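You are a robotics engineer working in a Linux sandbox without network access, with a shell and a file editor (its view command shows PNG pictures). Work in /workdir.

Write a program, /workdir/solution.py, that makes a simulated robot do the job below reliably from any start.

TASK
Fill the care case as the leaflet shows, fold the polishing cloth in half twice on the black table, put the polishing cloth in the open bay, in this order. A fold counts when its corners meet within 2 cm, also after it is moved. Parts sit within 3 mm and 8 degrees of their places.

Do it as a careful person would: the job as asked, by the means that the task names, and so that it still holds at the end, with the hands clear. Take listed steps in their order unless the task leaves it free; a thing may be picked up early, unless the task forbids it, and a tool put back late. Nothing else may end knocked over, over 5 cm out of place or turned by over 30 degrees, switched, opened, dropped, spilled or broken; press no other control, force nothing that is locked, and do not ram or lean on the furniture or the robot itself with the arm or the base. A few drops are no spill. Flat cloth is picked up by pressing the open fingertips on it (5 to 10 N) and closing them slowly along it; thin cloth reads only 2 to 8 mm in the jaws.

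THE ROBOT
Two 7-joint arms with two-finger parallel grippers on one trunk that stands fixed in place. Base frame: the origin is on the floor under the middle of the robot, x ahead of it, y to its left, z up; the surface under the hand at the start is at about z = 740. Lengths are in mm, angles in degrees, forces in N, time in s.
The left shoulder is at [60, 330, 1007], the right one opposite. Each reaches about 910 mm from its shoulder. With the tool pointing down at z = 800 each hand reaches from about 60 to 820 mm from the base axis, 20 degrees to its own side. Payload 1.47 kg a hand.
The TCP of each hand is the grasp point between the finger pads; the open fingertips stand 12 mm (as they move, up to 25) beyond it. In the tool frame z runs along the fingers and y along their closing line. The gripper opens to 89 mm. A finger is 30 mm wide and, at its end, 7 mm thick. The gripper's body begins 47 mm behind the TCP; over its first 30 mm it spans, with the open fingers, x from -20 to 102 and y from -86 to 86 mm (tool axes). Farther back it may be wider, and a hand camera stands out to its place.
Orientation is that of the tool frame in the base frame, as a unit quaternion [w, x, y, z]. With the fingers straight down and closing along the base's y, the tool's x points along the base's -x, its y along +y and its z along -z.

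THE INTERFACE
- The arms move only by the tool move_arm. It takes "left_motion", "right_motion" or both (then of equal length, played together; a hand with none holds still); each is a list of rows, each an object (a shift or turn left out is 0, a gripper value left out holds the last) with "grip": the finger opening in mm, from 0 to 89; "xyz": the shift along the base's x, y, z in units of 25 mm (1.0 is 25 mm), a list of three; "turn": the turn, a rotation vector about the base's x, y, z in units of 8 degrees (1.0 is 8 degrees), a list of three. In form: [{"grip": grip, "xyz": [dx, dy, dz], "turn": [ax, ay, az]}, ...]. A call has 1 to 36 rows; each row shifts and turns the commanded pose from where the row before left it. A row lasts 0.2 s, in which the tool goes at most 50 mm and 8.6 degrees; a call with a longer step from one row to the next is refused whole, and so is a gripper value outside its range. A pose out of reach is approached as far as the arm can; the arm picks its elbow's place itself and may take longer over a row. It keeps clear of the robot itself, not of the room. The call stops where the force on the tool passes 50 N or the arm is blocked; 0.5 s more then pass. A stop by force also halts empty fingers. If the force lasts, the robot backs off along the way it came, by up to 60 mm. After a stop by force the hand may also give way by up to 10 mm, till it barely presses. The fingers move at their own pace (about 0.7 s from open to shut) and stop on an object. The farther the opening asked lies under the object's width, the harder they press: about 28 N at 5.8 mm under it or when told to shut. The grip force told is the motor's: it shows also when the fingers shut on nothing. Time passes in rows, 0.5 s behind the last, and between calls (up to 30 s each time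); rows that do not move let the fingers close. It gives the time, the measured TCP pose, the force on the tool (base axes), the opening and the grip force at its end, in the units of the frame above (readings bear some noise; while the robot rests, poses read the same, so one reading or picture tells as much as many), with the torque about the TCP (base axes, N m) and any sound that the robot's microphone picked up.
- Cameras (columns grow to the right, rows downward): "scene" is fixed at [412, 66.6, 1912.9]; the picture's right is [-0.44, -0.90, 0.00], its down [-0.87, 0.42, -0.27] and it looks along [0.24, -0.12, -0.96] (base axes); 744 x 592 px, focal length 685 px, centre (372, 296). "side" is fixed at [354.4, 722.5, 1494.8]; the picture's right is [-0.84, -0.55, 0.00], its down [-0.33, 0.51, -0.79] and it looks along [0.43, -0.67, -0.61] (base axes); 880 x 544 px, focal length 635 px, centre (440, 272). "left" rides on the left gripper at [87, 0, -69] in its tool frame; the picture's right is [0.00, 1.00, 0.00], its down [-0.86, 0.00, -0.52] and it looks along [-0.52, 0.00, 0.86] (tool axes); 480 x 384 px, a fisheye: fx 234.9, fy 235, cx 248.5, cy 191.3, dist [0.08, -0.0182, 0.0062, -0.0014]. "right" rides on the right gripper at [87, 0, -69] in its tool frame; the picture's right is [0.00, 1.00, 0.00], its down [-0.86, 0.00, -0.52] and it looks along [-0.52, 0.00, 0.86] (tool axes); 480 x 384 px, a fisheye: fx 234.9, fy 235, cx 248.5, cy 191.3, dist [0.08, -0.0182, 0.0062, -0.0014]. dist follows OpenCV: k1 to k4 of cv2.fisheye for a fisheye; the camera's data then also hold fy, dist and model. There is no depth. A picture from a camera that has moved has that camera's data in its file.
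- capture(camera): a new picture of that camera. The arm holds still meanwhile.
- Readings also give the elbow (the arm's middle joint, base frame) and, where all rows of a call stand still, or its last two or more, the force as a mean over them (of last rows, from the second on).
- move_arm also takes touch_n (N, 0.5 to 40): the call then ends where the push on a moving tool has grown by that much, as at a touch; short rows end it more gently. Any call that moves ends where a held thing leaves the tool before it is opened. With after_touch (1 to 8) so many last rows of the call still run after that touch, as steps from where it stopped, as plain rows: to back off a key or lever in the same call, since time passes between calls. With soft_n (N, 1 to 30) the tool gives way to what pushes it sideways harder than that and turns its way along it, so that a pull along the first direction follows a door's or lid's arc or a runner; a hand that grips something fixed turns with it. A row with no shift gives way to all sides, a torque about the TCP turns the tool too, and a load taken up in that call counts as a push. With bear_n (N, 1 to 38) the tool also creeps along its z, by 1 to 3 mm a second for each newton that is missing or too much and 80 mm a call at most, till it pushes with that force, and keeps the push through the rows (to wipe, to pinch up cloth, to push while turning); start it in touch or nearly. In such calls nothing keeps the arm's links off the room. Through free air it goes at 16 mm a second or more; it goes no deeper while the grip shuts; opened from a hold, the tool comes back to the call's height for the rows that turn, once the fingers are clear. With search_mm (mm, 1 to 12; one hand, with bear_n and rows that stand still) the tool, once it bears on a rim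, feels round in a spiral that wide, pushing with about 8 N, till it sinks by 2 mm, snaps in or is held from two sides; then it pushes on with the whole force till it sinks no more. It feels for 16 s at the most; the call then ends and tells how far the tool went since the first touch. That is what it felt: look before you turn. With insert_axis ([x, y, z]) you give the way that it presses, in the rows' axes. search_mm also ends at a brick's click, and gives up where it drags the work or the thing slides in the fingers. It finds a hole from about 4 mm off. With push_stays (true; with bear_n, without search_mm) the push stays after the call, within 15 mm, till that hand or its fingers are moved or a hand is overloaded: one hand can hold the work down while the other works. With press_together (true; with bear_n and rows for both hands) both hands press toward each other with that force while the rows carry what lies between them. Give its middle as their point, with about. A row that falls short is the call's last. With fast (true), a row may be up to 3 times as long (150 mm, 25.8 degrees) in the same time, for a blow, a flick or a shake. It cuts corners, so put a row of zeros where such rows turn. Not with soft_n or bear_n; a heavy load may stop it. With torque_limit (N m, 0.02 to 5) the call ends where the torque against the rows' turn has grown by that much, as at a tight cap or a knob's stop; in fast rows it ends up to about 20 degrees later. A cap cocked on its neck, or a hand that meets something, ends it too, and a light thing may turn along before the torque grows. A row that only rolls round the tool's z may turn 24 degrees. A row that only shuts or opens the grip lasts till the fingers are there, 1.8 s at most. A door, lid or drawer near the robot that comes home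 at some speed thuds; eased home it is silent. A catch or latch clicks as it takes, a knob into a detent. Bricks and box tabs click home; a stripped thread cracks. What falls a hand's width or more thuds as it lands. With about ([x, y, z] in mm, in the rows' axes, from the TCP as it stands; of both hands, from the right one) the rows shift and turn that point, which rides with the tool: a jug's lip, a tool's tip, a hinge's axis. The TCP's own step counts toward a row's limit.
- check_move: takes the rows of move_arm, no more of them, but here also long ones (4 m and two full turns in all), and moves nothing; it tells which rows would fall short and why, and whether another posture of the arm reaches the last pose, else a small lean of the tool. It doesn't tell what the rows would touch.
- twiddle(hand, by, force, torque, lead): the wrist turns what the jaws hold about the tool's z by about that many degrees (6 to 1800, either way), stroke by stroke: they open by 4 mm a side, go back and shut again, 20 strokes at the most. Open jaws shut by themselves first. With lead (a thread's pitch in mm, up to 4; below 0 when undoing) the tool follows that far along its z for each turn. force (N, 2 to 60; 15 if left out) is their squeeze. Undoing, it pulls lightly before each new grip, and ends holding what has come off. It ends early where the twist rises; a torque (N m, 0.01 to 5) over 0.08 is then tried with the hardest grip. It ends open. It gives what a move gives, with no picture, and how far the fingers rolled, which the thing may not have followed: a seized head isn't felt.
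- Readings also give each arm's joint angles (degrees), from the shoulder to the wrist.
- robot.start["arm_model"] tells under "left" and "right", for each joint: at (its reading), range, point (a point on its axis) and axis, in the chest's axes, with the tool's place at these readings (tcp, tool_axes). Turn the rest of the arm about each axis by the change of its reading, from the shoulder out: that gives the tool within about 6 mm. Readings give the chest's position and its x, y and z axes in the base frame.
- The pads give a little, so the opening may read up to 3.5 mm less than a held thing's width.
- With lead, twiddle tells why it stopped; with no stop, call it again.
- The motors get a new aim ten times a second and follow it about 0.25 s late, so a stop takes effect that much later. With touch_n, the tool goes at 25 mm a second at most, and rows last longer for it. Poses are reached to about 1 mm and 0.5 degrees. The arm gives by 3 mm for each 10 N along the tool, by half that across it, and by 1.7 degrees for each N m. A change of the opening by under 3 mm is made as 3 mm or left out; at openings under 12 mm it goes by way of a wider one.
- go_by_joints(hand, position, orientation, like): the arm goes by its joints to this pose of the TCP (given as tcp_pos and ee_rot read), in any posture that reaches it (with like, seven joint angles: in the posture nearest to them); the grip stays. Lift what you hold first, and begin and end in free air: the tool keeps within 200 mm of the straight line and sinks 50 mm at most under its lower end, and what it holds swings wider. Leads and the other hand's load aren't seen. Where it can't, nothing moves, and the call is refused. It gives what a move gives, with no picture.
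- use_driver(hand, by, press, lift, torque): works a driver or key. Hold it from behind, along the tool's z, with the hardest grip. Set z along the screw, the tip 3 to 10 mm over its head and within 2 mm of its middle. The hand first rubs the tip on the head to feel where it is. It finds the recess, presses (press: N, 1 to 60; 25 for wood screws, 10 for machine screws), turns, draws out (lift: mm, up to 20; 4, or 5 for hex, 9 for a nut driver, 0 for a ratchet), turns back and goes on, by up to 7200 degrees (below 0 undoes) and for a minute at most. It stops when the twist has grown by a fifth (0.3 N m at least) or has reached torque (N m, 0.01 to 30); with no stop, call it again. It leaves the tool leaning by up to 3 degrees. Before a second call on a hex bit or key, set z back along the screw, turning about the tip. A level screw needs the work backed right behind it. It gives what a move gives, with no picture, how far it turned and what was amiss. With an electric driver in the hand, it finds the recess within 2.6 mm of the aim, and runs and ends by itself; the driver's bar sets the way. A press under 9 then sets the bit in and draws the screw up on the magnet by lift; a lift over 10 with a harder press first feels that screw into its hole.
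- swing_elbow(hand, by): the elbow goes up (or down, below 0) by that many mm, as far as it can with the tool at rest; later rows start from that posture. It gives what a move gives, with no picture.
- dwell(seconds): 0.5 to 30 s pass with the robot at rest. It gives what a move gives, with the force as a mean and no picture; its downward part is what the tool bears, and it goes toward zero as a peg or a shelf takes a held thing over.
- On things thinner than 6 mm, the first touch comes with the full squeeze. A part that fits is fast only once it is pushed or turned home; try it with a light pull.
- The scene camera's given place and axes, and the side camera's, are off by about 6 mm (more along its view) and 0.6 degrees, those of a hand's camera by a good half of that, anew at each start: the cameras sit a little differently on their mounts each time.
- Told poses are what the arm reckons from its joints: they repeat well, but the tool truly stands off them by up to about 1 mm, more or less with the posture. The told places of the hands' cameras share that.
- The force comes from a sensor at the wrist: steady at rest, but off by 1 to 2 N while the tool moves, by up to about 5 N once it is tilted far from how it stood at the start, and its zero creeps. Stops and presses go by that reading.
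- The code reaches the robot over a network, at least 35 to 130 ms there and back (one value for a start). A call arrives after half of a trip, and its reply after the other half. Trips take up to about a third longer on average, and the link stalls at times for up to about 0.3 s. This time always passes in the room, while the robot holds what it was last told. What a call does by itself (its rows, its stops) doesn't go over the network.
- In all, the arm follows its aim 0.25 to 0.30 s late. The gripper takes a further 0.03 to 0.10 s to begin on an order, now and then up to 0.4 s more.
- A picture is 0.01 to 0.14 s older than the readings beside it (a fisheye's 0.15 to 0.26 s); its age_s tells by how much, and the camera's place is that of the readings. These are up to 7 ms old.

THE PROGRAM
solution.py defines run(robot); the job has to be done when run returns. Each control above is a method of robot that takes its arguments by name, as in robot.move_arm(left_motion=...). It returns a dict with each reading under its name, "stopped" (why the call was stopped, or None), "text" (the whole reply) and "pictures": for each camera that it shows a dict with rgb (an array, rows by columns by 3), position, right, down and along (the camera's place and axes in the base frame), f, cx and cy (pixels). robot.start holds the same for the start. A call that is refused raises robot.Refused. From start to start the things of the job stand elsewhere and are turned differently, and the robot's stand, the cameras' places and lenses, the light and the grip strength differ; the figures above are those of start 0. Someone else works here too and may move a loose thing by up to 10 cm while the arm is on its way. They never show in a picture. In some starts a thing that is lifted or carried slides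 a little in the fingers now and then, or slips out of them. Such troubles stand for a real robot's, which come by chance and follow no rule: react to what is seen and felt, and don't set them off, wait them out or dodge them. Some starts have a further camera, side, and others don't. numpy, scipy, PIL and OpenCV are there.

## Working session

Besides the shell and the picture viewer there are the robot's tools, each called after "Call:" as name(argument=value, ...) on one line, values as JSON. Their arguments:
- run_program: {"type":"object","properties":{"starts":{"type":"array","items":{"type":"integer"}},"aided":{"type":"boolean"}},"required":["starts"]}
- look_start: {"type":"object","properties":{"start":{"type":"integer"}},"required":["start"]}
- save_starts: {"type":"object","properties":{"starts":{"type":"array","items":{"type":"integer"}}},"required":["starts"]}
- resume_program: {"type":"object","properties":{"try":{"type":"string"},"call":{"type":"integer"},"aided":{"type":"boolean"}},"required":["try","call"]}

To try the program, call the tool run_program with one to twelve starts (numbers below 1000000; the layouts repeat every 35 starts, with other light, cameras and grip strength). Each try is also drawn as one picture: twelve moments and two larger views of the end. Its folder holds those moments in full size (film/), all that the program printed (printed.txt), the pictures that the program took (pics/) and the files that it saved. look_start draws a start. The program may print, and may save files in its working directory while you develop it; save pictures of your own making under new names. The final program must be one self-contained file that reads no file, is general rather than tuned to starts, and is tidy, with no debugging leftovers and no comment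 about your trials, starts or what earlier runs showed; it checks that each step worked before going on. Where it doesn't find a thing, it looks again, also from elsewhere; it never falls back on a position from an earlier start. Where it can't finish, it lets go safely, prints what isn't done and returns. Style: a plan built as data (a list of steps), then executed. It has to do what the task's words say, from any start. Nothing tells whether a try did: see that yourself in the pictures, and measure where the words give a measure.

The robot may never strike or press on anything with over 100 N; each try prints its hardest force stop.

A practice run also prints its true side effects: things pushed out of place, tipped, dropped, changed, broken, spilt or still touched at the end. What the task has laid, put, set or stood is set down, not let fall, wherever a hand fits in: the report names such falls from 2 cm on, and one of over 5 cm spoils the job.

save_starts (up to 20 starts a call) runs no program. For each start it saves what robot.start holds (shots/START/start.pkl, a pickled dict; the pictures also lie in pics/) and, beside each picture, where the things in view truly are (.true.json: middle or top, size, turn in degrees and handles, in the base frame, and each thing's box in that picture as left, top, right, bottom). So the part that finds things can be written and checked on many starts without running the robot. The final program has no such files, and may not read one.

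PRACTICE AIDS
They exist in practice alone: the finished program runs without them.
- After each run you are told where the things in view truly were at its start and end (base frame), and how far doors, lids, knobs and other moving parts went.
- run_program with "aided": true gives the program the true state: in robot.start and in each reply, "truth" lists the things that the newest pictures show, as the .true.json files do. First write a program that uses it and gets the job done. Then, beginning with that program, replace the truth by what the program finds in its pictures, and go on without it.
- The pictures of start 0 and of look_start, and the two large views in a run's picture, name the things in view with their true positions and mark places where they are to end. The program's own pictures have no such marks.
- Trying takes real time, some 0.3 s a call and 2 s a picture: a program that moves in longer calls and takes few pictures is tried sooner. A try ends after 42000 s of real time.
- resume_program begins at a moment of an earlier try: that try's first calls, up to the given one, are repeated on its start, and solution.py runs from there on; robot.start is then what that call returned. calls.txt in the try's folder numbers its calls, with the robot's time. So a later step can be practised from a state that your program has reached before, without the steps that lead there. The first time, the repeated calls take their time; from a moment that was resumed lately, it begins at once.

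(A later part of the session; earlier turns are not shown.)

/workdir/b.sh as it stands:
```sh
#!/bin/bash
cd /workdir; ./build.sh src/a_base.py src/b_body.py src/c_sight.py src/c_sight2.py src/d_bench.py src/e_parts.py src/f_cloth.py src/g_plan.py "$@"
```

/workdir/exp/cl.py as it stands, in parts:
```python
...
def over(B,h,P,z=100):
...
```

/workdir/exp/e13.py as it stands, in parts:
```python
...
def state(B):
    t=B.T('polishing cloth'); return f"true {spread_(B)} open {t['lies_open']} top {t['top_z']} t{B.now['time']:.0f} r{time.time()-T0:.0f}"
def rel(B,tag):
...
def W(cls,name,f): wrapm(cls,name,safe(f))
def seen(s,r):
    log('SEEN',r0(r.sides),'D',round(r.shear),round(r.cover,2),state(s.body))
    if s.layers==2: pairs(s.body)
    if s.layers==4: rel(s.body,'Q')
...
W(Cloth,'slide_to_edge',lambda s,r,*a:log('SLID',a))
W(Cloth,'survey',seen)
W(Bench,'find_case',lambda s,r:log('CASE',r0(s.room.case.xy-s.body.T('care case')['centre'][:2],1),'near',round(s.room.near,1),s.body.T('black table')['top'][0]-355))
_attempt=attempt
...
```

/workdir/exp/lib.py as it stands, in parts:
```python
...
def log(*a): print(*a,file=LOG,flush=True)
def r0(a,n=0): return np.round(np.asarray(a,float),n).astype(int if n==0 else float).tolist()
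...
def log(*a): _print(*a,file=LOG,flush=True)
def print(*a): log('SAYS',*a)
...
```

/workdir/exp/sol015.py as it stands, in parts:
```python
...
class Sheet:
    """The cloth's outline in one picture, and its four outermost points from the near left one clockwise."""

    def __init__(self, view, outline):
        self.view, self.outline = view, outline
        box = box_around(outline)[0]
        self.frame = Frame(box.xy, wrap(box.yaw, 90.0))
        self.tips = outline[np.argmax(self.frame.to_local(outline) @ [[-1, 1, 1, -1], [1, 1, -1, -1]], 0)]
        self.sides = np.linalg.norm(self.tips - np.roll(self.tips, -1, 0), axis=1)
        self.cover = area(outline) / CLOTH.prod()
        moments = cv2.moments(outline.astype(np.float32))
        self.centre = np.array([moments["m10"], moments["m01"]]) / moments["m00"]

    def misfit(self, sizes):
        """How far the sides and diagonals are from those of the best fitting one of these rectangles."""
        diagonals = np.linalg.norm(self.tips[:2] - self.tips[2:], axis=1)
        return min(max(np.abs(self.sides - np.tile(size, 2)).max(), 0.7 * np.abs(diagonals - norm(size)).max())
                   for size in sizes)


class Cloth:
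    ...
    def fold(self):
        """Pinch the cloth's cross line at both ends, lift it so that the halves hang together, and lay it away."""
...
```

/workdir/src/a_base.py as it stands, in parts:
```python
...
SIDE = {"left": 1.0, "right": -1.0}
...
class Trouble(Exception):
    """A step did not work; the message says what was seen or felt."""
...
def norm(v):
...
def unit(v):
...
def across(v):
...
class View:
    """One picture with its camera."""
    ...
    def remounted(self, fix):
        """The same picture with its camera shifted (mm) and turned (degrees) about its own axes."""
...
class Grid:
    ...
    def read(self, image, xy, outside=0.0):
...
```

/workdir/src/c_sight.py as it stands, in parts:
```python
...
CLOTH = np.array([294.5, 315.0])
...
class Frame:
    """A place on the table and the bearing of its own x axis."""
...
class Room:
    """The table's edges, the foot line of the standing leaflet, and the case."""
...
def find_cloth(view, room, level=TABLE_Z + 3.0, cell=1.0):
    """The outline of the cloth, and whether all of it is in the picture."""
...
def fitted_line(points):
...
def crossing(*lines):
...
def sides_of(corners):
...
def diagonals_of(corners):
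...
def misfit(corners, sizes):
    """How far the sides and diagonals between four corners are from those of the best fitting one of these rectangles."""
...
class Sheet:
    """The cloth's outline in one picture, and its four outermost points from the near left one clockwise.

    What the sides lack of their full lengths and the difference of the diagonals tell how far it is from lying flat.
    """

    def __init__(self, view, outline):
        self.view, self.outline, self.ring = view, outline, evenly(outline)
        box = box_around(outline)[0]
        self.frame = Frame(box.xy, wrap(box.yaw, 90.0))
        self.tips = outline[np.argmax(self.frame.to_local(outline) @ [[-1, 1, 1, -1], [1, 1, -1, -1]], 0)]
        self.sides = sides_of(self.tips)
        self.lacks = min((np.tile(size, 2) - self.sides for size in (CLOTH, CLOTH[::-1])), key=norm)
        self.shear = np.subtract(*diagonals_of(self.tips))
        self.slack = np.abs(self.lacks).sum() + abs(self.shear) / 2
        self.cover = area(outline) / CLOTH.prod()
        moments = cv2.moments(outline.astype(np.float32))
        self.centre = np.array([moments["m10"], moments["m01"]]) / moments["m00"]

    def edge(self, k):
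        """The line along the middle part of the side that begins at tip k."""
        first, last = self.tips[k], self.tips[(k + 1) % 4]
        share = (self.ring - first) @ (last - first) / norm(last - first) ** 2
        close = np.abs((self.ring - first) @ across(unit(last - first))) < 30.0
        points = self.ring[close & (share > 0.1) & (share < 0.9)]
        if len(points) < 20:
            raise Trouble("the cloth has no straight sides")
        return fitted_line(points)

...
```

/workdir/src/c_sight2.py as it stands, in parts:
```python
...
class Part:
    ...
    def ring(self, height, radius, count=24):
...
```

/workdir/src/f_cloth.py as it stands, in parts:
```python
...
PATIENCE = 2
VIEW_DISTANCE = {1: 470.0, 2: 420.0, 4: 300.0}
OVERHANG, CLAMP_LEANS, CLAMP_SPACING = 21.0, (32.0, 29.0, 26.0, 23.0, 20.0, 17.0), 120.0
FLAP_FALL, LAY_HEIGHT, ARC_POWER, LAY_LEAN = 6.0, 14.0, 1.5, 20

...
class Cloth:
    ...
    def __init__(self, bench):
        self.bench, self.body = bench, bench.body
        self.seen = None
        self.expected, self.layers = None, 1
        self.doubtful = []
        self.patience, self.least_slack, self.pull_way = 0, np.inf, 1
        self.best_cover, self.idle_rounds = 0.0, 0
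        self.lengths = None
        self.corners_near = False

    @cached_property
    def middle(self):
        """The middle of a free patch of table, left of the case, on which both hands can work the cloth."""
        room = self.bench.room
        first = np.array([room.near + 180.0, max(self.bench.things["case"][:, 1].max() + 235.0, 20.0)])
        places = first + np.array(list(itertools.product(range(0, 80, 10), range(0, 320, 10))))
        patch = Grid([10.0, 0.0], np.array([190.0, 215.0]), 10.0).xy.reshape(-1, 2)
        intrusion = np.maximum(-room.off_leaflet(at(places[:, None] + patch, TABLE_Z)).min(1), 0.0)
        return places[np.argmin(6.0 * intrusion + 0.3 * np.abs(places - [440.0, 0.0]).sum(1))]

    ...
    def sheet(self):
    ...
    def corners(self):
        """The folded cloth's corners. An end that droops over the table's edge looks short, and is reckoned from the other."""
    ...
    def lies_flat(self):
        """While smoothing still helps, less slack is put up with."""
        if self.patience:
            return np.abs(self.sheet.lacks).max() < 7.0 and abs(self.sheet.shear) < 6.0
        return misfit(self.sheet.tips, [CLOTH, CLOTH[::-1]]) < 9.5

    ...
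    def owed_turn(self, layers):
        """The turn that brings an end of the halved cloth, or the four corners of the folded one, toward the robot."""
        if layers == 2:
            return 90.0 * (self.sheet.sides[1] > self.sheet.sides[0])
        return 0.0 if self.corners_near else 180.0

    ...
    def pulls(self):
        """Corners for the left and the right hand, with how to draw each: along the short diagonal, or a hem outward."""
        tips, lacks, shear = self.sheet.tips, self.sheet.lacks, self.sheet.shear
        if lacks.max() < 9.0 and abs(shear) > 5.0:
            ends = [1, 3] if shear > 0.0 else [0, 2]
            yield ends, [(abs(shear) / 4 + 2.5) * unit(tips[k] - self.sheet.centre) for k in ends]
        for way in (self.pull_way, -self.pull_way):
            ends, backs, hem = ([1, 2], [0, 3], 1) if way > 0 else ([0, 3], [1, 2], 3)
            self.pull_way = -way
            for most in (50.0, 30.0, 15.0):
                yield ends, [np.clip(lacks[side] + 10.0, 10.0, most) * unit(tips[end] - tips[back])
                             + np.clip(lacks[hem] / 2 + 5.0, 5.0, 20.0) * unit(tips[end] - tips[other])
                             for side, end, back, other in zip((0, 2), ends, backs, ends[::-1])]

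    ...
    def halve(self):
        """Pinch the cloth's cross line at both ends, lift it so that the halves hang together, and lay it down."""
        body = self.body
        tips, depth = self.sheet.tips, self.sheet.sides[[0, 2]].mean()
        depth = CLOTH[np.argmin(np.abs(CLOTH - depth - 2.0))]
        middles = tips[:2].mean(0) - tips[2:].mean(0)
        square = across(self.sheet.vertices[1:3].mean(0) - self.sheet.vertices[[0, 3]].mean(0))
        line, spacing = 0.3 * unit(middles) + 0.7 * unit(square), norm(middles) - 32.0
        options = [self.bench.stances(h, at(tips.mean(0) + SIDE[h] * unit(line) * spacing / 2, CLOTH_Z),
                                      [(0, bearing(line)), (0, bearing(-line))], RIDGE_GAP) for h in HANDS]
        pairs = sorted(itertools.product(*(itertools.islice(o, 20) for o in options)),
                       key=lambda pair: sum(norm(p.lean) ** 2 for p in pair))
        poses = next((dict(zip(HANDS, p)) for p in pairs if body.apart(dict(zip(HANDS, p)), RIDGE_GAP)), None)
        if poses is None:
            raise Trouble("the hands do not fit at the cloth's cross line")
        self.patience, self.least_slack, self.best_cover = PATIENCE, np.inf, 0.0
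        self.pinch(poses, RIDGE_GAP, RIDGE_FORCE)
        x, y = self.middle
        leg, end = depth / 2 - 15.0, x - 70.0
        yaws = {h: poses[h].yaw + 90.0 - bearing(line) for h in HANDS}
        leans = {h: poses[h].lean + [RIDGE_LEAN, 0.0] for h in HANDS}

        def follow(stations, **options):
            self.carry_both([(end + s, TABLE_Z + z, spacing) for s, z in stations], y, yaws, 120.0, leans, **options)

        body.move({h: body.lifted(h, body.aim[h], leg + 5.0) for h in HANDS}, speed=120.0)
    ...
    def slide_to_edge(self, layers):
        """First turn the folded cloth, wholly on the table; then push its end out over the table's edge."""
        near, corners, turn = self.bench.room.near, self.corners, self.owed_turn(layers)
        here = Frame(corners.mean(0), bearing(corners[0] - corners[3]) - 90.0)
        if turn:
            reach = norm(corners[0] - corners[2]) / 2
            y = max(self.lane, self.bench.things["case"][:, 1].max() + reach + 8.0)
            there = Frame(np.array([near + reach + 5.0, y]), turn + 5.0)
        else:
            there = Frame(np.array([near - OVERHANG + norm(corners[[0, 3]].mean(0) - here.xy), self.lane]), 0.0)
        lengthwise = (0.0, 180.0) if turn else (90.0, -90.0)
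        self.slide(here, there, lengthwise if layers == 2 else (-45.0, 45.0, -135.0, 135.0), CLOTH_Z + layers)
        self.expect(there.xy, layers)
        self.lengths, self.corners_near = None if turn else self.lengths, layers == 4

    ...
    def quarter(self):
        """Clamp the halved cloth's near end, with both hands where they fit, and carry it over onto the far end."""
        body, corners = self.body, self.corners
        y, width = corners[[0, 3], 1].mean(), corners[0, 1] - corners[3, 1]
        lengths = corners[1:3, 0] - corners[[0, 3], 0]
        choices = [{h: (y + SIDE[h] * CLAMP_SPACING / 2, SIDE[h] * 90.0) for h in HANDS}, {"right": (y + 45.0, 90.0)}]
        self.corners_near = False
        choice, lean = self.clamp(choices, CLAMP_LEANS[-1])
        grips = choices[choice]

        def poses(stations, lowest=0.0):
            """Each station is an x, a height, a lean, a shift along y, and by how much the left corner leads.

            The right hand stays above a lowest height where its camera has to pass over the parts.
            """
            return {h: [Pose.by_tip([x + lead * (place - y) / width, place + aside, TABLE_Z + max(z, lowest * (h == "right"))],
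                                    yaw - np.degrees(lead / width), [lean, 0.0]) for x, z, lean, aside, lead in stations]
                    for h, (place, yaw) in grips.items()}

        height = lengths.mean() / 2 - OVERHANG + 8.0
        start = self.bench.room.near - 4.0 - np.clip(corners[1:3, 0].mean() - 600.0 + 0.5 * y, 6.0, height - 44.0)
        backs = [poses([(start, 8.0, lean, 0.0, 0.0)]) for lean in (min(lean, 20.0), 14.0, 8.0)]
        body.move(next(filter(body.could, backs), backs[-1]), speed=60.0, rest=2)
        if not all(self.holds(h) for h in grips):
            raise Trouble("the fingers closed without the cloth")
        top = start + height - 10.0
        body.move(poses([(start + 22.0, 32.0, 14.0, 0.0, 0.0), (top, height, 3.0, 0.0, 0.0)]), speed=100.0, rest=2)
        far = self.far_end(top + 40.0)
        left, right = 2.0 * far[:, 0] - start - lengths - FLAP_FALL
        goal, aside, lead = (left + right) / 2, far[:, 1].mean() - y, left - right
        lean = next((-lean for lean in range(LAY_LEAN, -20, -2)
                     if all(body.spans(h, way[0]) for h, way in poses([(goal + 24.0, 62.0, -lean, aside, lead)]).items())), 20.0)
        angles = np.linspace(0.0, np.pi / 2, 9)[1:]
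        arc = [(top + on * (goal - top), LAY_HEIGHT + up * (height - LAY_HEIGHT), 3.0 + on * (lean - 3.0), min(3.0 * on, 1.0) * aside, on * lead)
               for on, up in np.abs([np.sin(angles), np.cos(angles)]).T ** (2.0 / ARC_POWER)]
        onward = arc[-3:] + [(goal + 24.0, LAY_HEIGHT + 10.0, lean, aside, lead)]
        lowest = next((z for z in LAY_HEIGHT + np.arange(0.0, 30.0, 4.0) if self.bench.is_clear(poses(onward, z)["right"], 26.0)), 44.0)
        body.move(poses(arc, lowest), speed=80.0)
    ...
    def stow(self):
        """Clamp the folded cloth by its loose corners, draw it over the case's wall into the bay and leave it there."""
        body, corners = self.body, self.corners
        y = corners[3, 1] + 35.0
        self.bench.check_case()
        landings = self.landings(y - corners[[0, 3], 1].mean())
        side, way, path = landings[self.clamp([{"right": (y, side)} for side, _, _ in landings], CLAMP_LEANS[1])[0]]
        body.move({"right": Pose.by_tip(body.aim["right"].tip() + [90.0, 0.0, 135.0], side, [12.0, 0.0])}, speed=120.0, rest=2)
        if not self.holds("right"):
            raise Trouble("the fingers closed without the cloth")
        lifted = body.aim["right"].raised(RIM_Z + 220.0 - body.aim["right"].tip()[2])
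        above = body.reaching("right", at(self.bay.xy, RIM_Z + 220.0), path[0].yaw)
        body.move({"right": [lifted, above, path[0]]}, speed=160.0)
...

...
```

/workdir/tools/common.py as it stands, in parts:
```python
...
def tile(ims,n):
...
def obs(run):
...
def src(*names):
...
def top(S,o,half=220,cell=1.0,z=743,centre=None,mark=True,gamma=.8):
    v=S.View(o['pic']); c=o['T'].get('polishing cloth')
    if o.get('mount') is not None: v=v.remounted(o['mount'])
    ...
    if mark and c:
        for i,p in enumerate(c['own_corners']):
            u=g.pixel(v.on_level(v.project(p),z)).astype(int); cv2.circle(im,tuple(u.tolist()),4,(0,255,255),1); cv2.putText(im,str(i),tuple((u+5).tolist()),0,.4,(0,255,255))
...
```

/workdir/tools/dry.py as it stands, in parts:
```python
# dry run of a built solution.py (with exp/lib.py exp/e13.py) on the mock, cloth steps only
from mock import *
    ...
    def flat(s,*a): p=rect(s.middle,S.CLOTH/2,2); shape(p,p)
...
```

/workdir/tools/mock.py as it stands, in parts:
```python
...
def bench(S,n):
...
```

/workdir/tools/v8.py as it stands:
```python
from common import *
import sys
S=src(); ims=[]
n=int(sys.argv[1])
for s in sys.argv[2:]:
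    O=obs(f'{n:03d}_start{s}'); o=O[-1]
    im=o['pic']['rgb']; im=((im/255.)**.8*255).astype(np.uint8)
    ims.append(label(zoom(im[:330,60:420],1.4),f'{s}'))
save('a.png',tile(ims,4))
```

```bash
cd /workdir/tools; cat > t_virt.py <<'EOF'
from common import *
import glob,sys
S=src()
def edge(sh,k,lo,hi):
    first,last=sh.tips[k],sh.tips[(k+1)%4]
    share=(sh.ring-first)@(last-first)/S.norm(last-first)**2
    close=np.abs((sh.ring-first)@S.across(S.unit(last-first)))<30
    return S.fitted_line(sh.ring[close&(share>lo)&(share<hi)])
R=[]
for d in sorted(glob.glob('/workdir/runs/024_start*')):
    n=int(d.split('start')[-1]); M=None
    for o in obs(d.split('/')[-1]):
        if o['tag']!='survey' or o['cam']!='right': continue
        T={t['name']:t for t in o['truth']}; c=T['polishing cloth']
        if c['lies_open']<0.95: continue
        tb=T['black table']['top']; cs=T['care case']
        room=S.Room(tb[0]-359,tb[1]-645,tb[1]+645,None,S.Frame(A(cs['centre'][:2],float),cs['yaw']))
        v=S.View(o['pic']).remounted(o['mount']); out,_=S.find_cloth(v,room); sh=S.Sheet(v,out)
        tr=A(c['own_corners']); tr=tr[[np.argmin(np.linalg.norm(tr[:,:2]-t,axis=1)) for t in sh.tips]]
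        vc=A([S.crossing(edge(sh,(k-1)%4,.65,.93),edge(sh,k,.07,.35)) for k in range(4)])
        f=lambda q:(np.round(S.sides_of(q)).astype(int).tolist(),round(np.subtract(*S.diagonals_of(q))))
        print(n,'z',(tr[:,2]-741).astype(int).tolist(),'true',*f(tr[:,:2]),'tips',*f(sh.tips),'virt',*f(vc),'vert D',f(sh.vertices)[1],'blunt',np.round(np.linalg.norm(vc-sh.tips,axis=1)).astype(int).tolist())
EOF
python t_virt.py | sed 's/, /,/g'
```

```text
Traceback (most recent call last):
  File "/workdir/tools/t_virt.py", line 17, in <module>
    room=S.Room(tb[0]-359,tb[1]-645,tb[1]+645,None,S.Frame(A(cs['centre'][:2],float),cs['yaw']))
                                                           ^
NameError: name 'A' is not defined
```

```bash
cd /workdir/tools; sed -i 's/^S=src()/S=src(); A=np.array/' t_virt.py; python t_virt.py | sed 's/, /,/g'
```

```text
140 z [0,10,3,0] true [285,311,295,316] 3 tips [285,310,292,314] 2 virt [287,317,295,317] 1 vert D 0 blunt [3,5,3,3]
140 z [0,10,2,0] true [289,313,295,313] 2 tips [288,313,292,310] -1 virt [292,319,294,314] 0 vert D -1 blunt [3,3,3,2]
143 z [0,3,0,0] true [310,297,316,289] -6 tips [306,295,313,285] -6 virt [308,298,316,289] -2 vert D -8 blunt [4,3,2,2]
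143 z [0,3,1,0] true [315,299,314,285] -7 tips [315,296,312,281] -8 virt [316,299,313,286] -4 vert D -9 blunt [4,2,2,1]
143 z [0,4,1,0] true [315,298,316,285] -6 tips [313,295,314,281] -7 virt [315,299,315,285] -3 vert D -9 blunt [4,1,3,2]
143 z [0,0,0,0] true [301,295,293,291] -20 tips [298,293,289,286] -20 virt [302,305,291,289] -18 vert D -22 blunt [4,7,5,2]
143 z [0,1,1,0] true [313,292,316,292] -15 tips [309,289,312,290] -15 virt [312,295,315,295] -11 vert D -10 blunt [6,3,3,3]
143 z [0,2,1,0] true [315,297,317,293] -6 tips [311,295,312,289] -5 virt [314,300,317,296] 0 vert D 0 blunt [6,3,3,3]
145 z [0,0,0,0] true [316,296,315,287] -9 tips [315,293,311,284] -8 virt [314,299,317,294] -8 vert D -11 blunt [7,3,4,5]
145 z [1,0,0,0] true [317,296,316,291] -4 tips [315,294,312,289] -4 virt [317,299,317,297] -2 vert D -5 blunt [5,3,4,4]
147 z [8,0,13,0] true [314,291,304,284] -19 tips [312,291,307,286] -8 virt [305,298,308,294] -15 vert D -5 blunt [10,4,5,4]
147 z [6,0,13,0] true [310,286,307,295] -20 tips [308,286,311,292] -12 virt [309,292,315,299] -20 vert D -16 blunt [2,3,4,8]
147 z [6,0,13,0] true [314,288,308,294] -11 tips [313,288,310,294] -3 virt [312,294,315,300] -10 vert D -4 blunt [3,3,4,6]
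149 z [1,0,13,0] true [291,316,289,315] -7 tips [288,317,291,311] 0 virt [290,316,295,314] -3 vert D -4 blunt [0,1,4,4]
150 z [0,0,0,0] true [315,297,306,295] -11 tips [311,293,303,292] -10 virt [313,296,304,295] -13 vert D -13 blunt [1,3,4,3]
150 z [0,0,2,0] true [316,296,315,291] -8 tips [312,295,311,289] -6 virt [314,297,313,290] -10 vert D -9 blunt [1,3,3,4]
150 z [0,0,1,0] true [317,297,317,294] -4 tips [313,293,315,290] -4 virt [315,297,315,294] -5 vert D -5 blunt [2,3,4,3]
152 z [0,0,0,0] true [311,296,315,288] 3 tips [308,294,310,285] 2 virt [308,297,315,293] 0 vert D -3 blunt [1,1,3,8]
152 z [0,0,0,0] true [315,296,314,286] 3 tips [311,294,310,284] 3 virt [314,297,314,291] -1 vert D -3 blunt [2,1,3,8]
152 z [0,0,0,0] true [315,294,316,295] -1 tips [312,289,313,292] -2 virt [314,294,316,298] -4 vert D -6 blunt [2,2,3,6]
157 z [0,3,9,1] true [279,312,273,316] -1 tips [276,313,274,313] 2 virt [278,312,276,325] 3 vert D 4 blunt [9,3,0,4]
157 z [0,3,3,2] true [295,317,293,315] 2 tips [292,316,292,313] 1 virt [295,319,294,315] 5 vert D 4 blunt [3,3,3,2]
158 z [0,2,0,0] true [291,312,293,317] 0 tips [288,312,291,316] 0 virt [293,317,295,318] 4 vert D 7 blunt [3,2,5,2]
164 z [9,0,0,3] true [276,285,286,301] -56 tips [288,297,288,299] -29 virt [293,297,294,309] -22 vert D -13 blunt [11,3,5,2]
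164 z [12,0,1,3] true [281,284,290,308] -46 tips [291,295,292,303] -23 virt [293,295,297,315] -19 vert D -14 blunt [11,4,6,2]
164 z [12,0,0,3] true [281,284,289,306] -49 tips [290,296,291,302] -27 virt [294,297,295,312] -22 vert D -17 blunt [9,4,5,2]
164 z [12,0,1,3] true [283,284,290,309] -46 tips [288,295,294,307] -23 virt [295,296,296,316] -18 vert D -13 blunt [9,4,4,3]
164 z [12,0,0,3] true [284,297,290,309] -32 tips [284,297,292,312] -19 virt [293,298,293,315] -15 vert D -9 blunt [10,3,3,1]
164 z [12,0,0,3] true [284,301,277,306] -41 tips [288,299,293,306] -23 virt [295,313,293,312] -9 vert D -7 blunt [9,4,11,1]
164 z [12,0,0,3] true [285,299,282,309] -38 tips [288,299,295,309] -20 virt [295,311,296,316] -8 vert D -6 blunt [9,4,9,1]
164 z [12,0,0,2] true [279,301,284,306] -37 tips [286,312,281,302] -22 virt [290,321,295,314] -2 vert D -1 blunt [12,3,13,3]
164 z [12,0,0,2] true [283,302,290,309] -31 tips [283,310,282,313] -21 virt [293,316,295,317] -4 vert D -2 blunt [10,2,12,2]
164 z [12,0,0,2] true [281,304,284,307] -35 tips [285,313,281,305] -19 virt [292,320,296,314] -2 vert D -1 blunt [10,4,15,3]
164 z [11,0,0,2] true [283,305,289,310] -32 tips [284,314,282,309] -20 virt [293,316,295,316] -2 vert D -2 blunt [10,1,14,2]
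167 z [3,0,2,0] true [315,295,312,291] -16 tips [311,292,311,289] -14 virt [314,294,309,291] -13 vert D -13 blunt [1,2,2,2]
167 z [1,0,2,0] true [317,296,315,295] -9 tips [315,291,312,290] -8 virt [316,294,312,294] -5 vert D -4 blunt [3,1,2,1]
167 z [1,0,2,0] true [317,296,316,296] -5 tips [315,291,314,293] -3 virt [316,295,313,296] -1 vert D 0 blunt [2,2,4,1]
169 z [1,0,0,3] true [312,272,308,296] -22 tips [310,270,307,292] -23 virt [308,280,314,296] -14 vert D -16 blunt [3,4,9,1]
169 z [0,0,0,4] true [315,295,314,291] -12 tips [312,291,313,289] -13 virt [313,298,317,290] -8 vert D -8 blunt [2,2,6,3]
169 z [0,0,0,4] true [317,295,314,295] -8 tips [312,292,314,293] -7 virt [316,298,317,294] -2 vert D -2 blunt [3,3,7,3]
169 z [0,0,0,4] true [316,295,315,295] -5 tips [315,290,314,292] -6 virt [316,298,317,295] 1 vert D 1 blunt [4,2,6,2]
```

```bash
cd /workdir; cp src/f_cloth.py exp/old_cloth6.py; python - <<'EOF'
def rep(a,b):
    global s
    assert s.count(a)==1,(s.count(a),a)
    s=s.replace(a,b)
p='src/c_sight.py'; s=open(p).read()
rep('''        self.lacks = min((np.tile(size, 2) - self.sides for size in (CLOTH, CLOTH[::-1])), key=norm)
        self.shear = np.subtract(*diagonals_of(self.tips))
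        self.slack = np.abs(self.lacks).sum() + abs(self.shear) / 2
''','')
rep('''    """The cloth's outline in one picture, and its four outermost points from the near left one clockwise.

    What the sides lack of their full lengths and the difference of the diagonals tell how far it is from lying flat.
    """
''','''    """The cloth's outline in one picture, and its four outermost points from the near left one clockwise."""
''')
a=s.index("    def edge(self, k):"); b=s.index("    @cached_property\n    def shade")
s=s[:a]+'''    def edge(self, k, begin, end):
        """The line along a part of the side that begins at tip k."""
        first, last = self.tips[k], self.tips[(k + 1) % 4]
        share = (self.ring - first) @ (last - first) / max(norm(last - first), 1.0) ** 2
        close = np.abs((self.ring - first) @ across(unit(last - first))) < 30.0
        points = self.ring[close & (share > begin) & (share < end)]
        if len(points) < 10:
            raise Trouble("the cloth has no straight sides")
        return fitted_line(points)

    @cached_property
    def vertices(self):
        """Where the lines along the four sides meet, which is more exact than the tips of a rectangle."""
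        lines = [self.edge(k, 0.1, 0.9) for k in range(4)]
        return np.array([crossing(lines[k - 1], lines[k]) for k in range(4)])

    @cached_property
    def whole_tips(self):
        """The tips, with small dog-ears made up for: such a crease stays in the cloth and does little harm."""
        try:
            sharp = np.array([crossing(self.edge(k - 1, 0.65, 0.93), self.edge(k, 0.07, 0.35)) for k in range(4)])
        except Trouble:
            return self.tips
        blunt = np.linalg.norm(sharp - self.tips, axis=1, keepdims=True)
        return np.where((blunt > 7.5) & (blunt < 17.0), self.tips + 0.75 * (sharp - self.tips), self.tips)

    @property
    def lacks(self):
        """What each side lacks of its length in the flat cloth."""
        return min((np.tile(size, 2) - sides_of(self.whole_tips) for size in (CLOTH, CLOTH[::-1])), key=norm)

    @property
    def shear(self):
        """By how much the diagonal from the near left corner is the longer one."""
        return np.subtract(*diagonals_of(self.whole_tips))

    @property
    def slack(self):
        return np.abs(self.lacks).sum() + abs(self.shear) / 2

'''+s[b:]
open(p,'w').write(s)

p='src/f_cloth.py'; s=open(p).read()
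rep("return misfit(self.sheet.tips, [CLOTH, CLOTH[::-1]]) < 9.5","return misfit(self.sheet.whole_tips, [CLOTH, CLOTH[::-1]]) < 9.5")
rep("tips, lacks, shear = self.sheet.tips, self.sheet.lacks, self.sheet.shear","tips, lacks, shear = self.sheet.whole_tips, self.sheet.lacks, self.sheet.shear")
rep("tips, depth = self.sheet.tips, self.sheet.sides[[0, 2]].mean()\n        depth = CLOTH[np.argmin(np.abs(CLOTH - depth - 2.0))]\n",
    "tips = self.sheet.whole_tips\n        depth = (sides_of(tips) + self.sheet.lacks)[0]\n")
rep("""        self.patience, self.least_slack, self.best_cover = PATIENCE, np.inf, 0.0
""","""        self.patience, self.least_slack, self.best_cover = PATIENCE, np.inf, 0.0
        self.open_side = 1.0 if 0.6 * self.sheet.shear > 0.15 * (depth - CLOTH.mean()) else -1.0
""")
rep('''        """Pinch the cloth's cross line at both ends, lift it so that the halves hang together, and lay it down."""
''','''        """Pinch the cloth's cross line at both ends, lift it so that the halves hang together, and lay it down.

        Shear sets the upper half off a little along the fold. The cloth will be turned so that the lower half, which
        goes round the outside of the second fold, is the longer one at the end that is carried over.
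        """
''')
rep("        self.corners_near = False\n\n    @cached","        self.open_side, self.corners_near = 1.0, False\n\n    @cached")
rep("return 90.0 * (self.sheet.sides[1] > self.sheet.sides[0])","return self.open_side * 90.0 * (self.sheet.sides[1] > self.sheet.sides[0])")
rep("np.array([near + reach + 5.0, y]), turn + 5.0)","np.array([near + reach + 5.0, y]), turn + 5.0 * np.sign(turn))")
rep('{"right": (y + 45.0, 90.0)}]','{"right": (y + 45.0 * self.open_side, 90.0)}]')
rep("        left, right = 2.0 * far[:, 0] - start - lengths - FLAP_FALL\n","        left, right = far[:, 0] - flaps - FLAP_FALL\n")
rep("        lengths = corners[1:3, 0] - corners[[0, 3], 0]\n","        length, flaps = (corners[1:3, 0] - corners[[0, 3], 0]).mean(), self.bench.room.near - corners[[0, 3], 0]\n")
rep("height = lengths.mean() / 2 - OVERHANG + 8.0","height = length / 2 - OVERHANG + 8.0")
rep("FLAP_FALL, LAY_HEIGHT, ARC_POWER, LAY_LEAN = 6.0,","FLAP_FALL, LAY_HEIGHT, ARC_POWER, LAY_LEAN = 10.5,")
rep("OVERHANG, CLAMP_LEANS, CLAMP_SPACING = 21.0,","OVERHANG, CLAMP_LEANS, CLAMP_SPACING = 22.0,")
rep("        y = corners[3, 1] + 35.0\n","        y = corners[3, 1] + 35.0 if self.open_side > 0.0 else corners[0, 1] - 35.0\n")
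open(p,'w').write(s)
p='exp/e13.py'; s=open(p).read()
rep("log('SEEN',r0(r.sides),'D',round(r.shear),","log('SEEN',r0(sides_of(r.whole_tips)),'D',round(r.shear),")
rep("W(Cloth,'survey',seen)","W(Cloth,'survey',seen)\nW(Cloth,'halve',lambda s,r:log('OPEN SIDE',s.open_side))")
open(p,'w').write(s)
EOF
grep -v '^  ' runs/024_start169/log.txt | sed -n '/^DID fold/,$p' | cut -c1-170 | head -20; sed -n '/def quarter/,/def far_end/p' src/f_cloth.py
```

```text
DID fold the cloth t660 r2769
SEEN [156, 300, 150, 297] D -4 0.51 true [293, 9, 297, 5, 301, 289] open 0.54 top 752.0 t669 r2795
PAIRS top-bottom [(-131, [-4, -8, 0]), (170, [2, 4, 1])]
SLID (2,)
SEEN [296, 152, 292, 155] D 3 0.5 true [290, 9, 295, 5, 299, 286] open 0.51 top 750.0 t686 r2893
PAIRS top-bottom [(75, [-4, 2, 1]), (80, [9, -3, 0])]
SLID (2,)
SEEN [295, 150, 297, 157] D 2 0.5 true [288, 9, 293, 5, 297, 284] open 0.51 top 751.0 t701 r2965
PAIRS top-bottom [(76, [9, -3, 0]), (78, [-4, 2, 2])]
OVERHANGS [[-18, 78], [279, 82], [280, -76], [-17, -80]] true [[-15, 78, 2], [273, 79, 1], [282, 76, 1], [-11, 76, 0]] near 191.8
OVERHANGS [[-18, 78], [279, 82], [280, -76], [-17, -80]] true [[-15, 78, 2], [273, 79, 1], [282, 76, 1], [-11, 76, 0]] near 191.8
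LEAN 0.0 ['left', 'right']
LEAN 0.0 ['right']
SAYS fold the cloth again: the table's edge is too close to the trunk
DID fold the cloth again t701 r3007
SEEN [295, 151, 297, 155] D 2 0.51 true [288, 9, 293, 5, 297, 284] open 0.51 top 751.0 t710 r3028
OVERHANGS [[-18, 79], [279, 82], [280, -76], [-18, -80]] true [[-15, 78, 2], [273, 79, 1], [282, 76, 1], [-11, 76, 0]] near 191.8
LEAN 0.0 ['left', 'right']
LEAN 0.0 ['right']
SAYS fold the cloth again: the table's edge is too close to the trunk
    def quarter(self):
        """Clamp the halved cloth's near end, with both hands where they fit, and carry it over onto the far end."""
        body, corners = self.body, self.corners
        y, width = corners[[0, 3], 1].mean(), corners[0, 1] - corners[3, 1]
        length, flaps = (corners[1:3, 0] - corners[[0, 3], 0]).mean(), self.bench.room.near - corners[[0, 3], 0]
        choices = [{h: (y + SIDE[h] * CLAMP_SPACING / 2, SIDE[h] * 90.0) for h in HANDS}, {"right": (y + 45.0 * self.open_side, 90.0)}]
        self.corners_near = False
        choice, lean = self.clamp(choices, CLAMP_LEANS[-1])
        grips = choices[choice]

        def poses(stations, lowest=0.0):
            """Each station is an x, a height, a lean, a shift along y, and by how much the left corner leads.

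            The right hand stays above a lowest height where its camera has to pass over the parts.
            """
            return {h: [Pose.by_tip([x + lead * (place - y) / width, place + aside, TABLE_Z + max(z, lowest * (h == "right"))],
                                    yaw - np.degrees(lead / width), [lean, 0.0]) for x, z, lean, aside, lead in stations]
                    for h, (place, yaw) in grips.items()}

        height = length / 2 - OVERHANG + 8.0
        start = self.bench.room.near - 4.0 - np.clip(corners[1:3, 0].mean() - 600.0 + 0.5 * y, 6.0, height - 44.0)
        backs = [poses([(start, 8.0, lean, 0.0, 0.0)]) for lean in (min(lean, 20.0), 14.0, 8.0)]
        body.move(next(filter(body.could, backs), backs[-1]), speed=60.0, rest=2)
        if not all(self.holds(h) for h in grips):
            raise Trouble("the fingers closed without the cloth")
        top = start + height - 10.0
        body.move(poses([(start + 22.0, 32.0, 14.0, 0.0, 0.0), (top, height, 3.0, 0.0, 0.0)]), speed=100.0, rest=2)
        far = self.far_end(top + 40.0)
        left, right = far[:, 0] - flaps - FLAP_FALL
        goal, aside, lead = (left + right) / 2, far[:, 1].mean() - y, left - right
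        lean = next((-lean for lean in range(LAY_LEAN, -20, -2)
                     if all(body.spans(h, way[0]) for h, way in poses([(goal + 24.0, 62.0, -lean, aside, lead)]).items())), 20.0)
        angles = np.linspace(0.0, np.pi / 2, 9)[1:]
        arc = [(top + on * (goal - top), LAY_HEIGHT + up * (height - LAY_HEIGHT), 3.0 + on * (lean - 3.0), min(3.0 * on, 1.0) * aside, on * lead)
               for on, up in np.abs([np.sin(angles), np.cos(angles)]).T ** (2.0 / ARC_POWER)]
        onward = arc[-3:] + [(goal + 24.0, LAY_HEIGHT + 10.0, lean, aside, lead)]
        lowest = next((z for z in LAY_HEIGHT + np.arange(0.0, 30.0, 4.0) if self.bench.is_clear(poses(onward, z)["right"], 26.0)), 44.0)
        body.move(poses(arc, lowest), speed=80.0)
        self.unclamp(list(grips), heading(0.0))
        self.expect(far.mean(0) - [75.0, 0.0], 4)

    def far_end(self, beyond):
```

```bash
cd /workdir/tools; python v8.py 24 143 149 167 158 157 140 145 147 152 150
```

```text
(no output)
```

View /workdir/view/a.png

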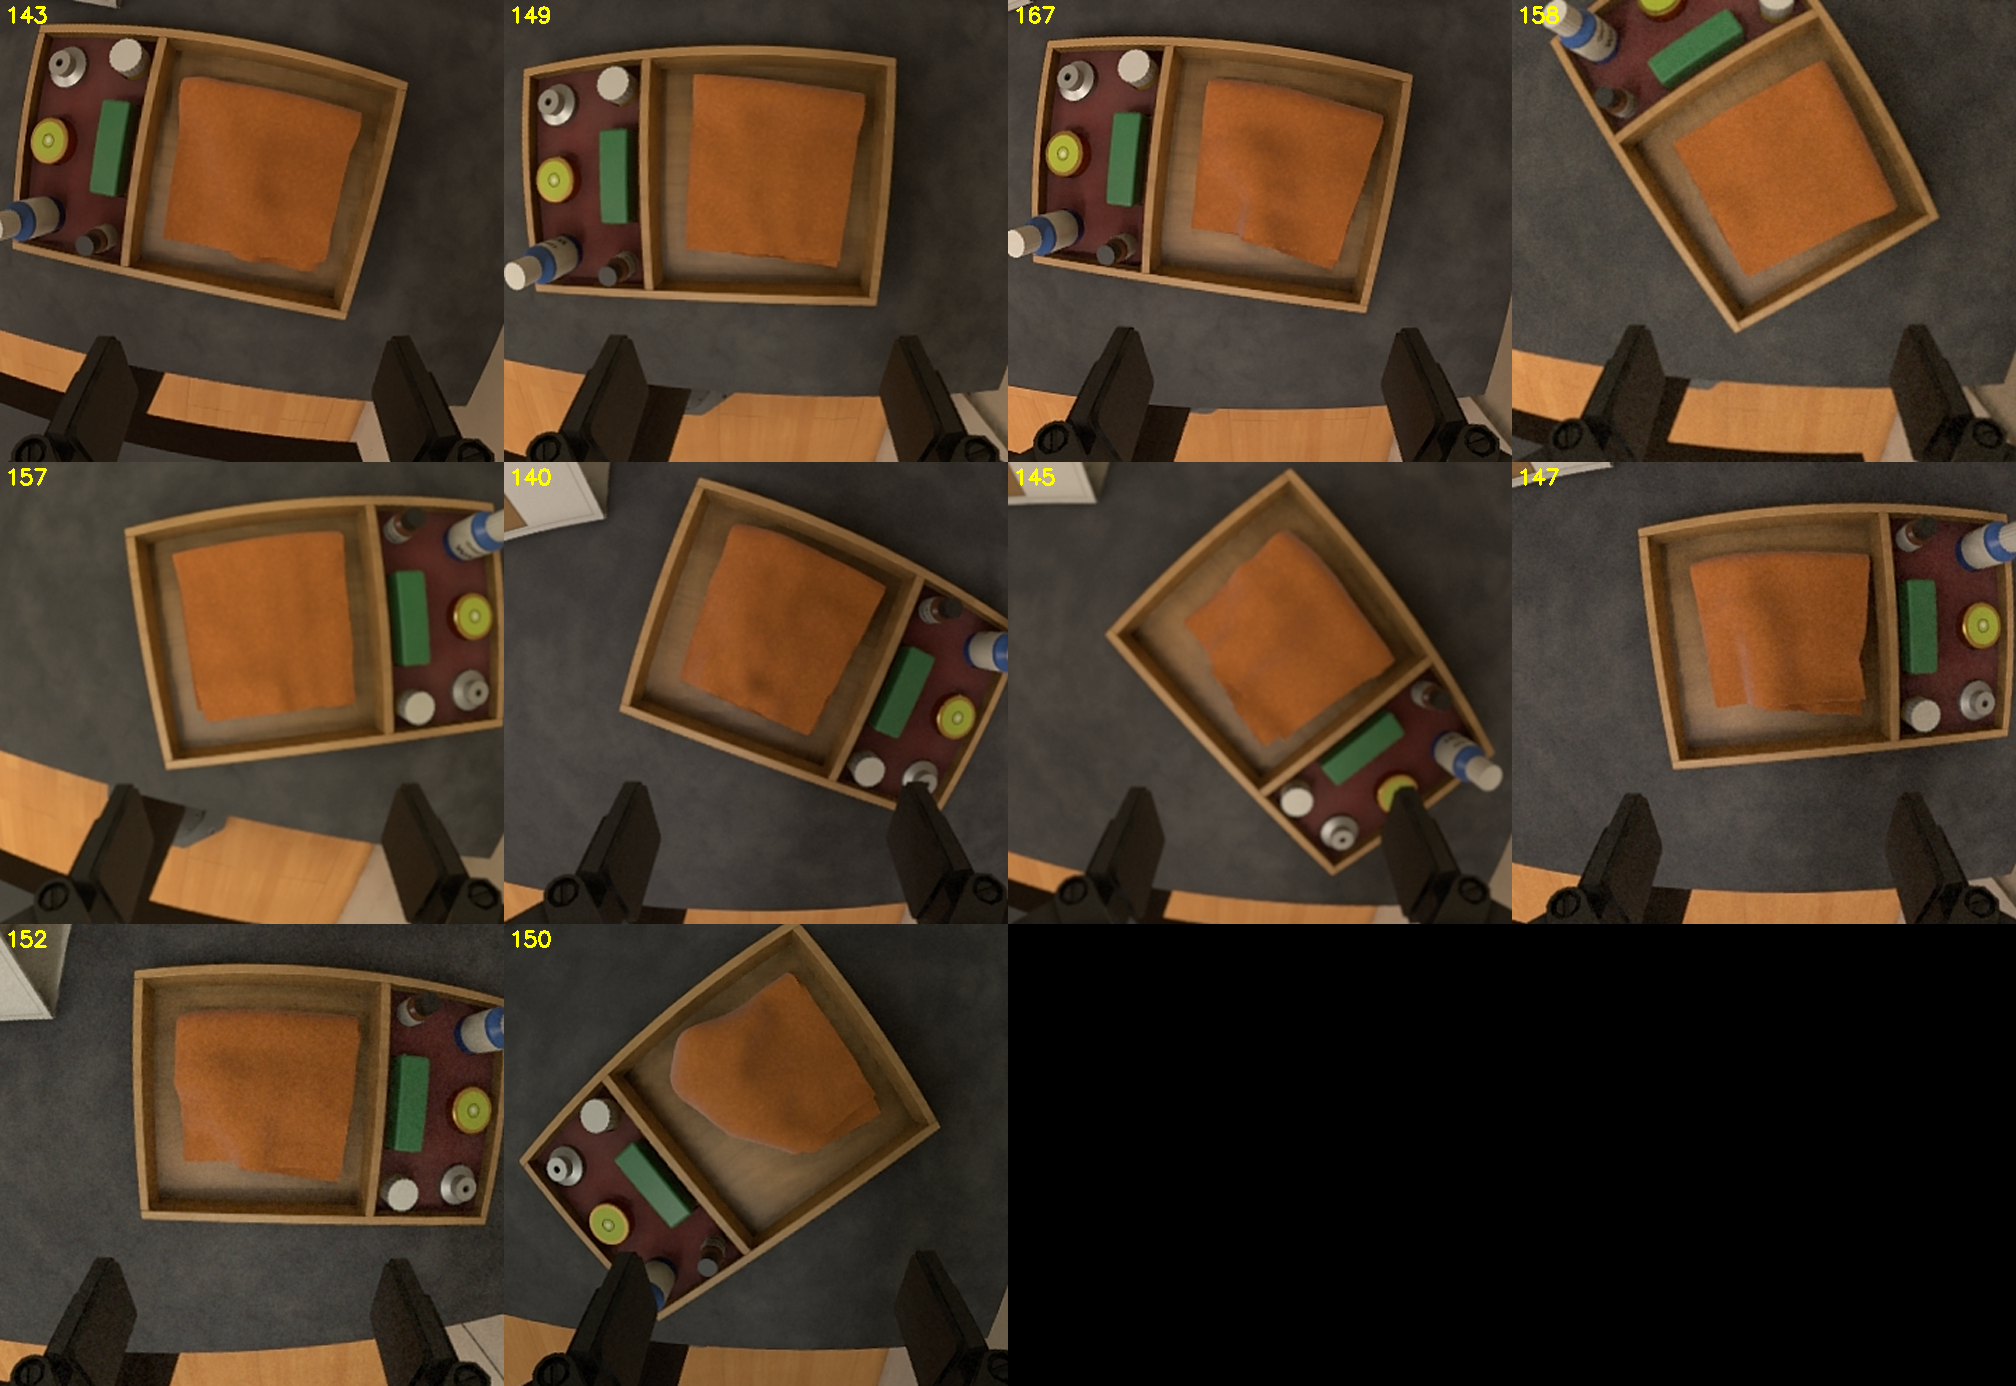

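```bash
cd /workdir; cat exp/*probe* exp/e11.py 2>/dev/null | head -50; ls exp; head -c 5000 runs/021_start0/log.txt | grep -v '^  '
```

```text
def experiment(B):
    B.verbose=False; B.park()
    for yc,half in ((0,60),(100,60),(200,60),(30,135),(150,135),(220,135)):
        try: B.move({h:Pose(np.array([430.,yc+SIDE[h]*half,830.]),SIDE[h]*90) for h in HANDS})
        except Trouble as e: log('pre',e)
        for x in (185,235,285,335):
            o=[]
            for lean in (15,25,35,45):
                P={h:Pose.by_tip([x,yc+SIDE[h]*half,745.],SIDE[h]*90,[lean,0.]) for h in HANDS}
                ps={h:[B.aim[h].toward(P[h],t) for t in np.linspace(0,1,9)] for h in HANDS}
                r=B.robot.check_move(**{h+'_motion':[B._row(a,b,None) for a,b in itertools.pairwise(ps[h])] for h in HANDS})
                log(yc,half,x,lean,r['text'].replace('\n',' | ')[:420])
cl.py
cl2.py
cl3.py
cl4.py
cl5.py
cl6.py
e1.py
e10.py
e11.py
e12.py
e13.py
e2.py
e3.py
e4.py
e5.py
e6.py
e7.py
e8.py
e9.py
lib.py
old_cloth.py
old_cloth2.py
old_cloth3.py
old_cloth4.py
old_cloth5.py
old_cloth6.py
old_parts.py
old_sight2.py
p1.py
p2.py
sol015.py
v20.py
v22.py
v23.py
v24.py
0 60 185 15 right hand would fall short: row 8 (row 8: the arm would meet the robot's body; short by 5.0 mm and 0.0 degrees; no clear posture reaches the last pose from here; it does with the tool turned by [-10.0, 11.0, -3.0] degrees about the base axes)
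0 60 185 25 left hand would fall short: row 8 (row 8: the arm would meet the robot's body; short by 30.0 mm and 3.0 degrees; no clear posture reaches the last pose from here; it does with the tool turned by [0.0, 15.0, 0.0] degrees about the base axes) | right hand would fall short: row 8 (row 8: the arm would meet the robot's body; short by 33.0 mm and 3.0 degrees; no clear posture reaches the last pose from here; it does with 
0 60 185 35 left hand would fall short: row 7, 8 (row 7: the arm would meet the robot's body; short by 25.0 mm and 3.0 degrees; no clear posture reaches the last pose from here; it does with the tool turned by [0.0, 30.0, 0.0] degrees about the base axes) | right hand would fall short: row 7, 8 (row 7: the arm would meet the robot's body; short by 26.0 mm and 3.0 degrees; no clear posture reaches the last pose from here; it does
0 60 185 45 left hand would fall short: row 6, 7, 8 (row 6: the arm would meet the robot's body; short by 4.0 mm and 1.0 degrees; no clear posture reaches the last pose from here) | right hand would fall short: row 7, 8 (row 7: joint 1, 7 at its end (1 is at the shoulder); short by 23.0 mm and 4.0 degrees; no clear posture reaches the last pose from here)
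0 60 235 15 every row is in reach
0 60 235 25 every row is in reach
0 60 235 35 every row is in reach
0 60 235 45 left hand would fall short: row 8 (row 8: joint 1 at its end (1 is at the shoulder); short by 7.0 mm and 1.0 degrees; no clear posture reaches the last pose from here) | right hand would fall short: row 8 (row 8: the arm would meet the robot's body; short by 9.0 mm and 2.0 degrees; no clear posture reaches the last pose from here)
0 60 285 15 every row is in reach
0 60 285 25 every row is in reach
0 60 285 35 every row is in reach
0 60 285 45 every row is in reach
0 60 335 15 every row is in reach
0 60 335 25 every row is in reach
0 60 335 35 every row is in reach
0 60 335 45 every row is in reach
100 60 185 15 left hand would fall short: row 7, 8 (row 7: joint 4, 7 at its end (1 is at the shoulder); short by 4.0 mm and 0.0 degrees; another posture of the arm reaches the last pose) | right hand would fall short: row 8 (row 8: the arm would meet the robot's body; short by 4.0 mm and 0.0 degrees; no clear posture reaches the last pose from here; it does with the tool turned by [-10.0, 11.0, -3.0] degrees about the base axes)
100 60 185 25 left hand would fall short: row 7, 8 (row 7: joint 4, 7 at its end (1 is at the shoulder); short by 32.0 mm and 3.0 degrees; no clear posture reaches the last pose from here; it does with the tool turned by [0.0, 15.0, 0.0] degrees about the base axes) | right hand would fall short: row 8 (row 8: the arm would meet the robot's body; short by 33.0 mm and 3.0 degrees; no clear posture reaches the last pose from here; i
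100 60 185 35 left hand would fall short: row 6, 7, 8 (row 6: the arm would meet the robot's body; short by 29.0 mm and 4.0 degrees; no clear posture reaches the last pose from here; it does with the tool turned by [0.0, 30.0, 0.0] degrees about the base axes) | right hand would fall short: row 7, 8 (row 7: the arm would meet the robot's body; short by 11.0 mm and 1.0 degrees; no clear posture reaches the last pose from here; it d
100 60 185 45 left hand would fall short: row 5, 6, 7, 8 (row 5: the arm would meet the robot's body; short by 21.0 mm and 4.0 degrees; no clear posture reaches the last pose from here) | right hand would fall short: row 7, 8 (row 7: the arm would meet the robot's body; short by 14.0 mm and 2.0 degrees; no clear posture reaches the last pose from here)
100 60 235 15 every row is in reach
100 60 235 25 left hand would fall short: row 7, 8 (row 7: the arm would meet the robot's body; short by 8.0 mm and 1.0 degrees; another posture of the arm reaches the last pose)
100 60 235 35 left hand would fall short: row 6, 7, 8 (row 6: the arm would meet the robot's body; short by 17.0 mm and 3.0 degrees; another posture of the arm reaches the last pose)
100 60 235 45 left hand would fall short: row 5, 6, 7, 8 (row 5: the arm would meet the robot's body; short by 19.0 mm and 4.0 degrees; no clear posture reaches the last pose from here) | right hand woul
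```

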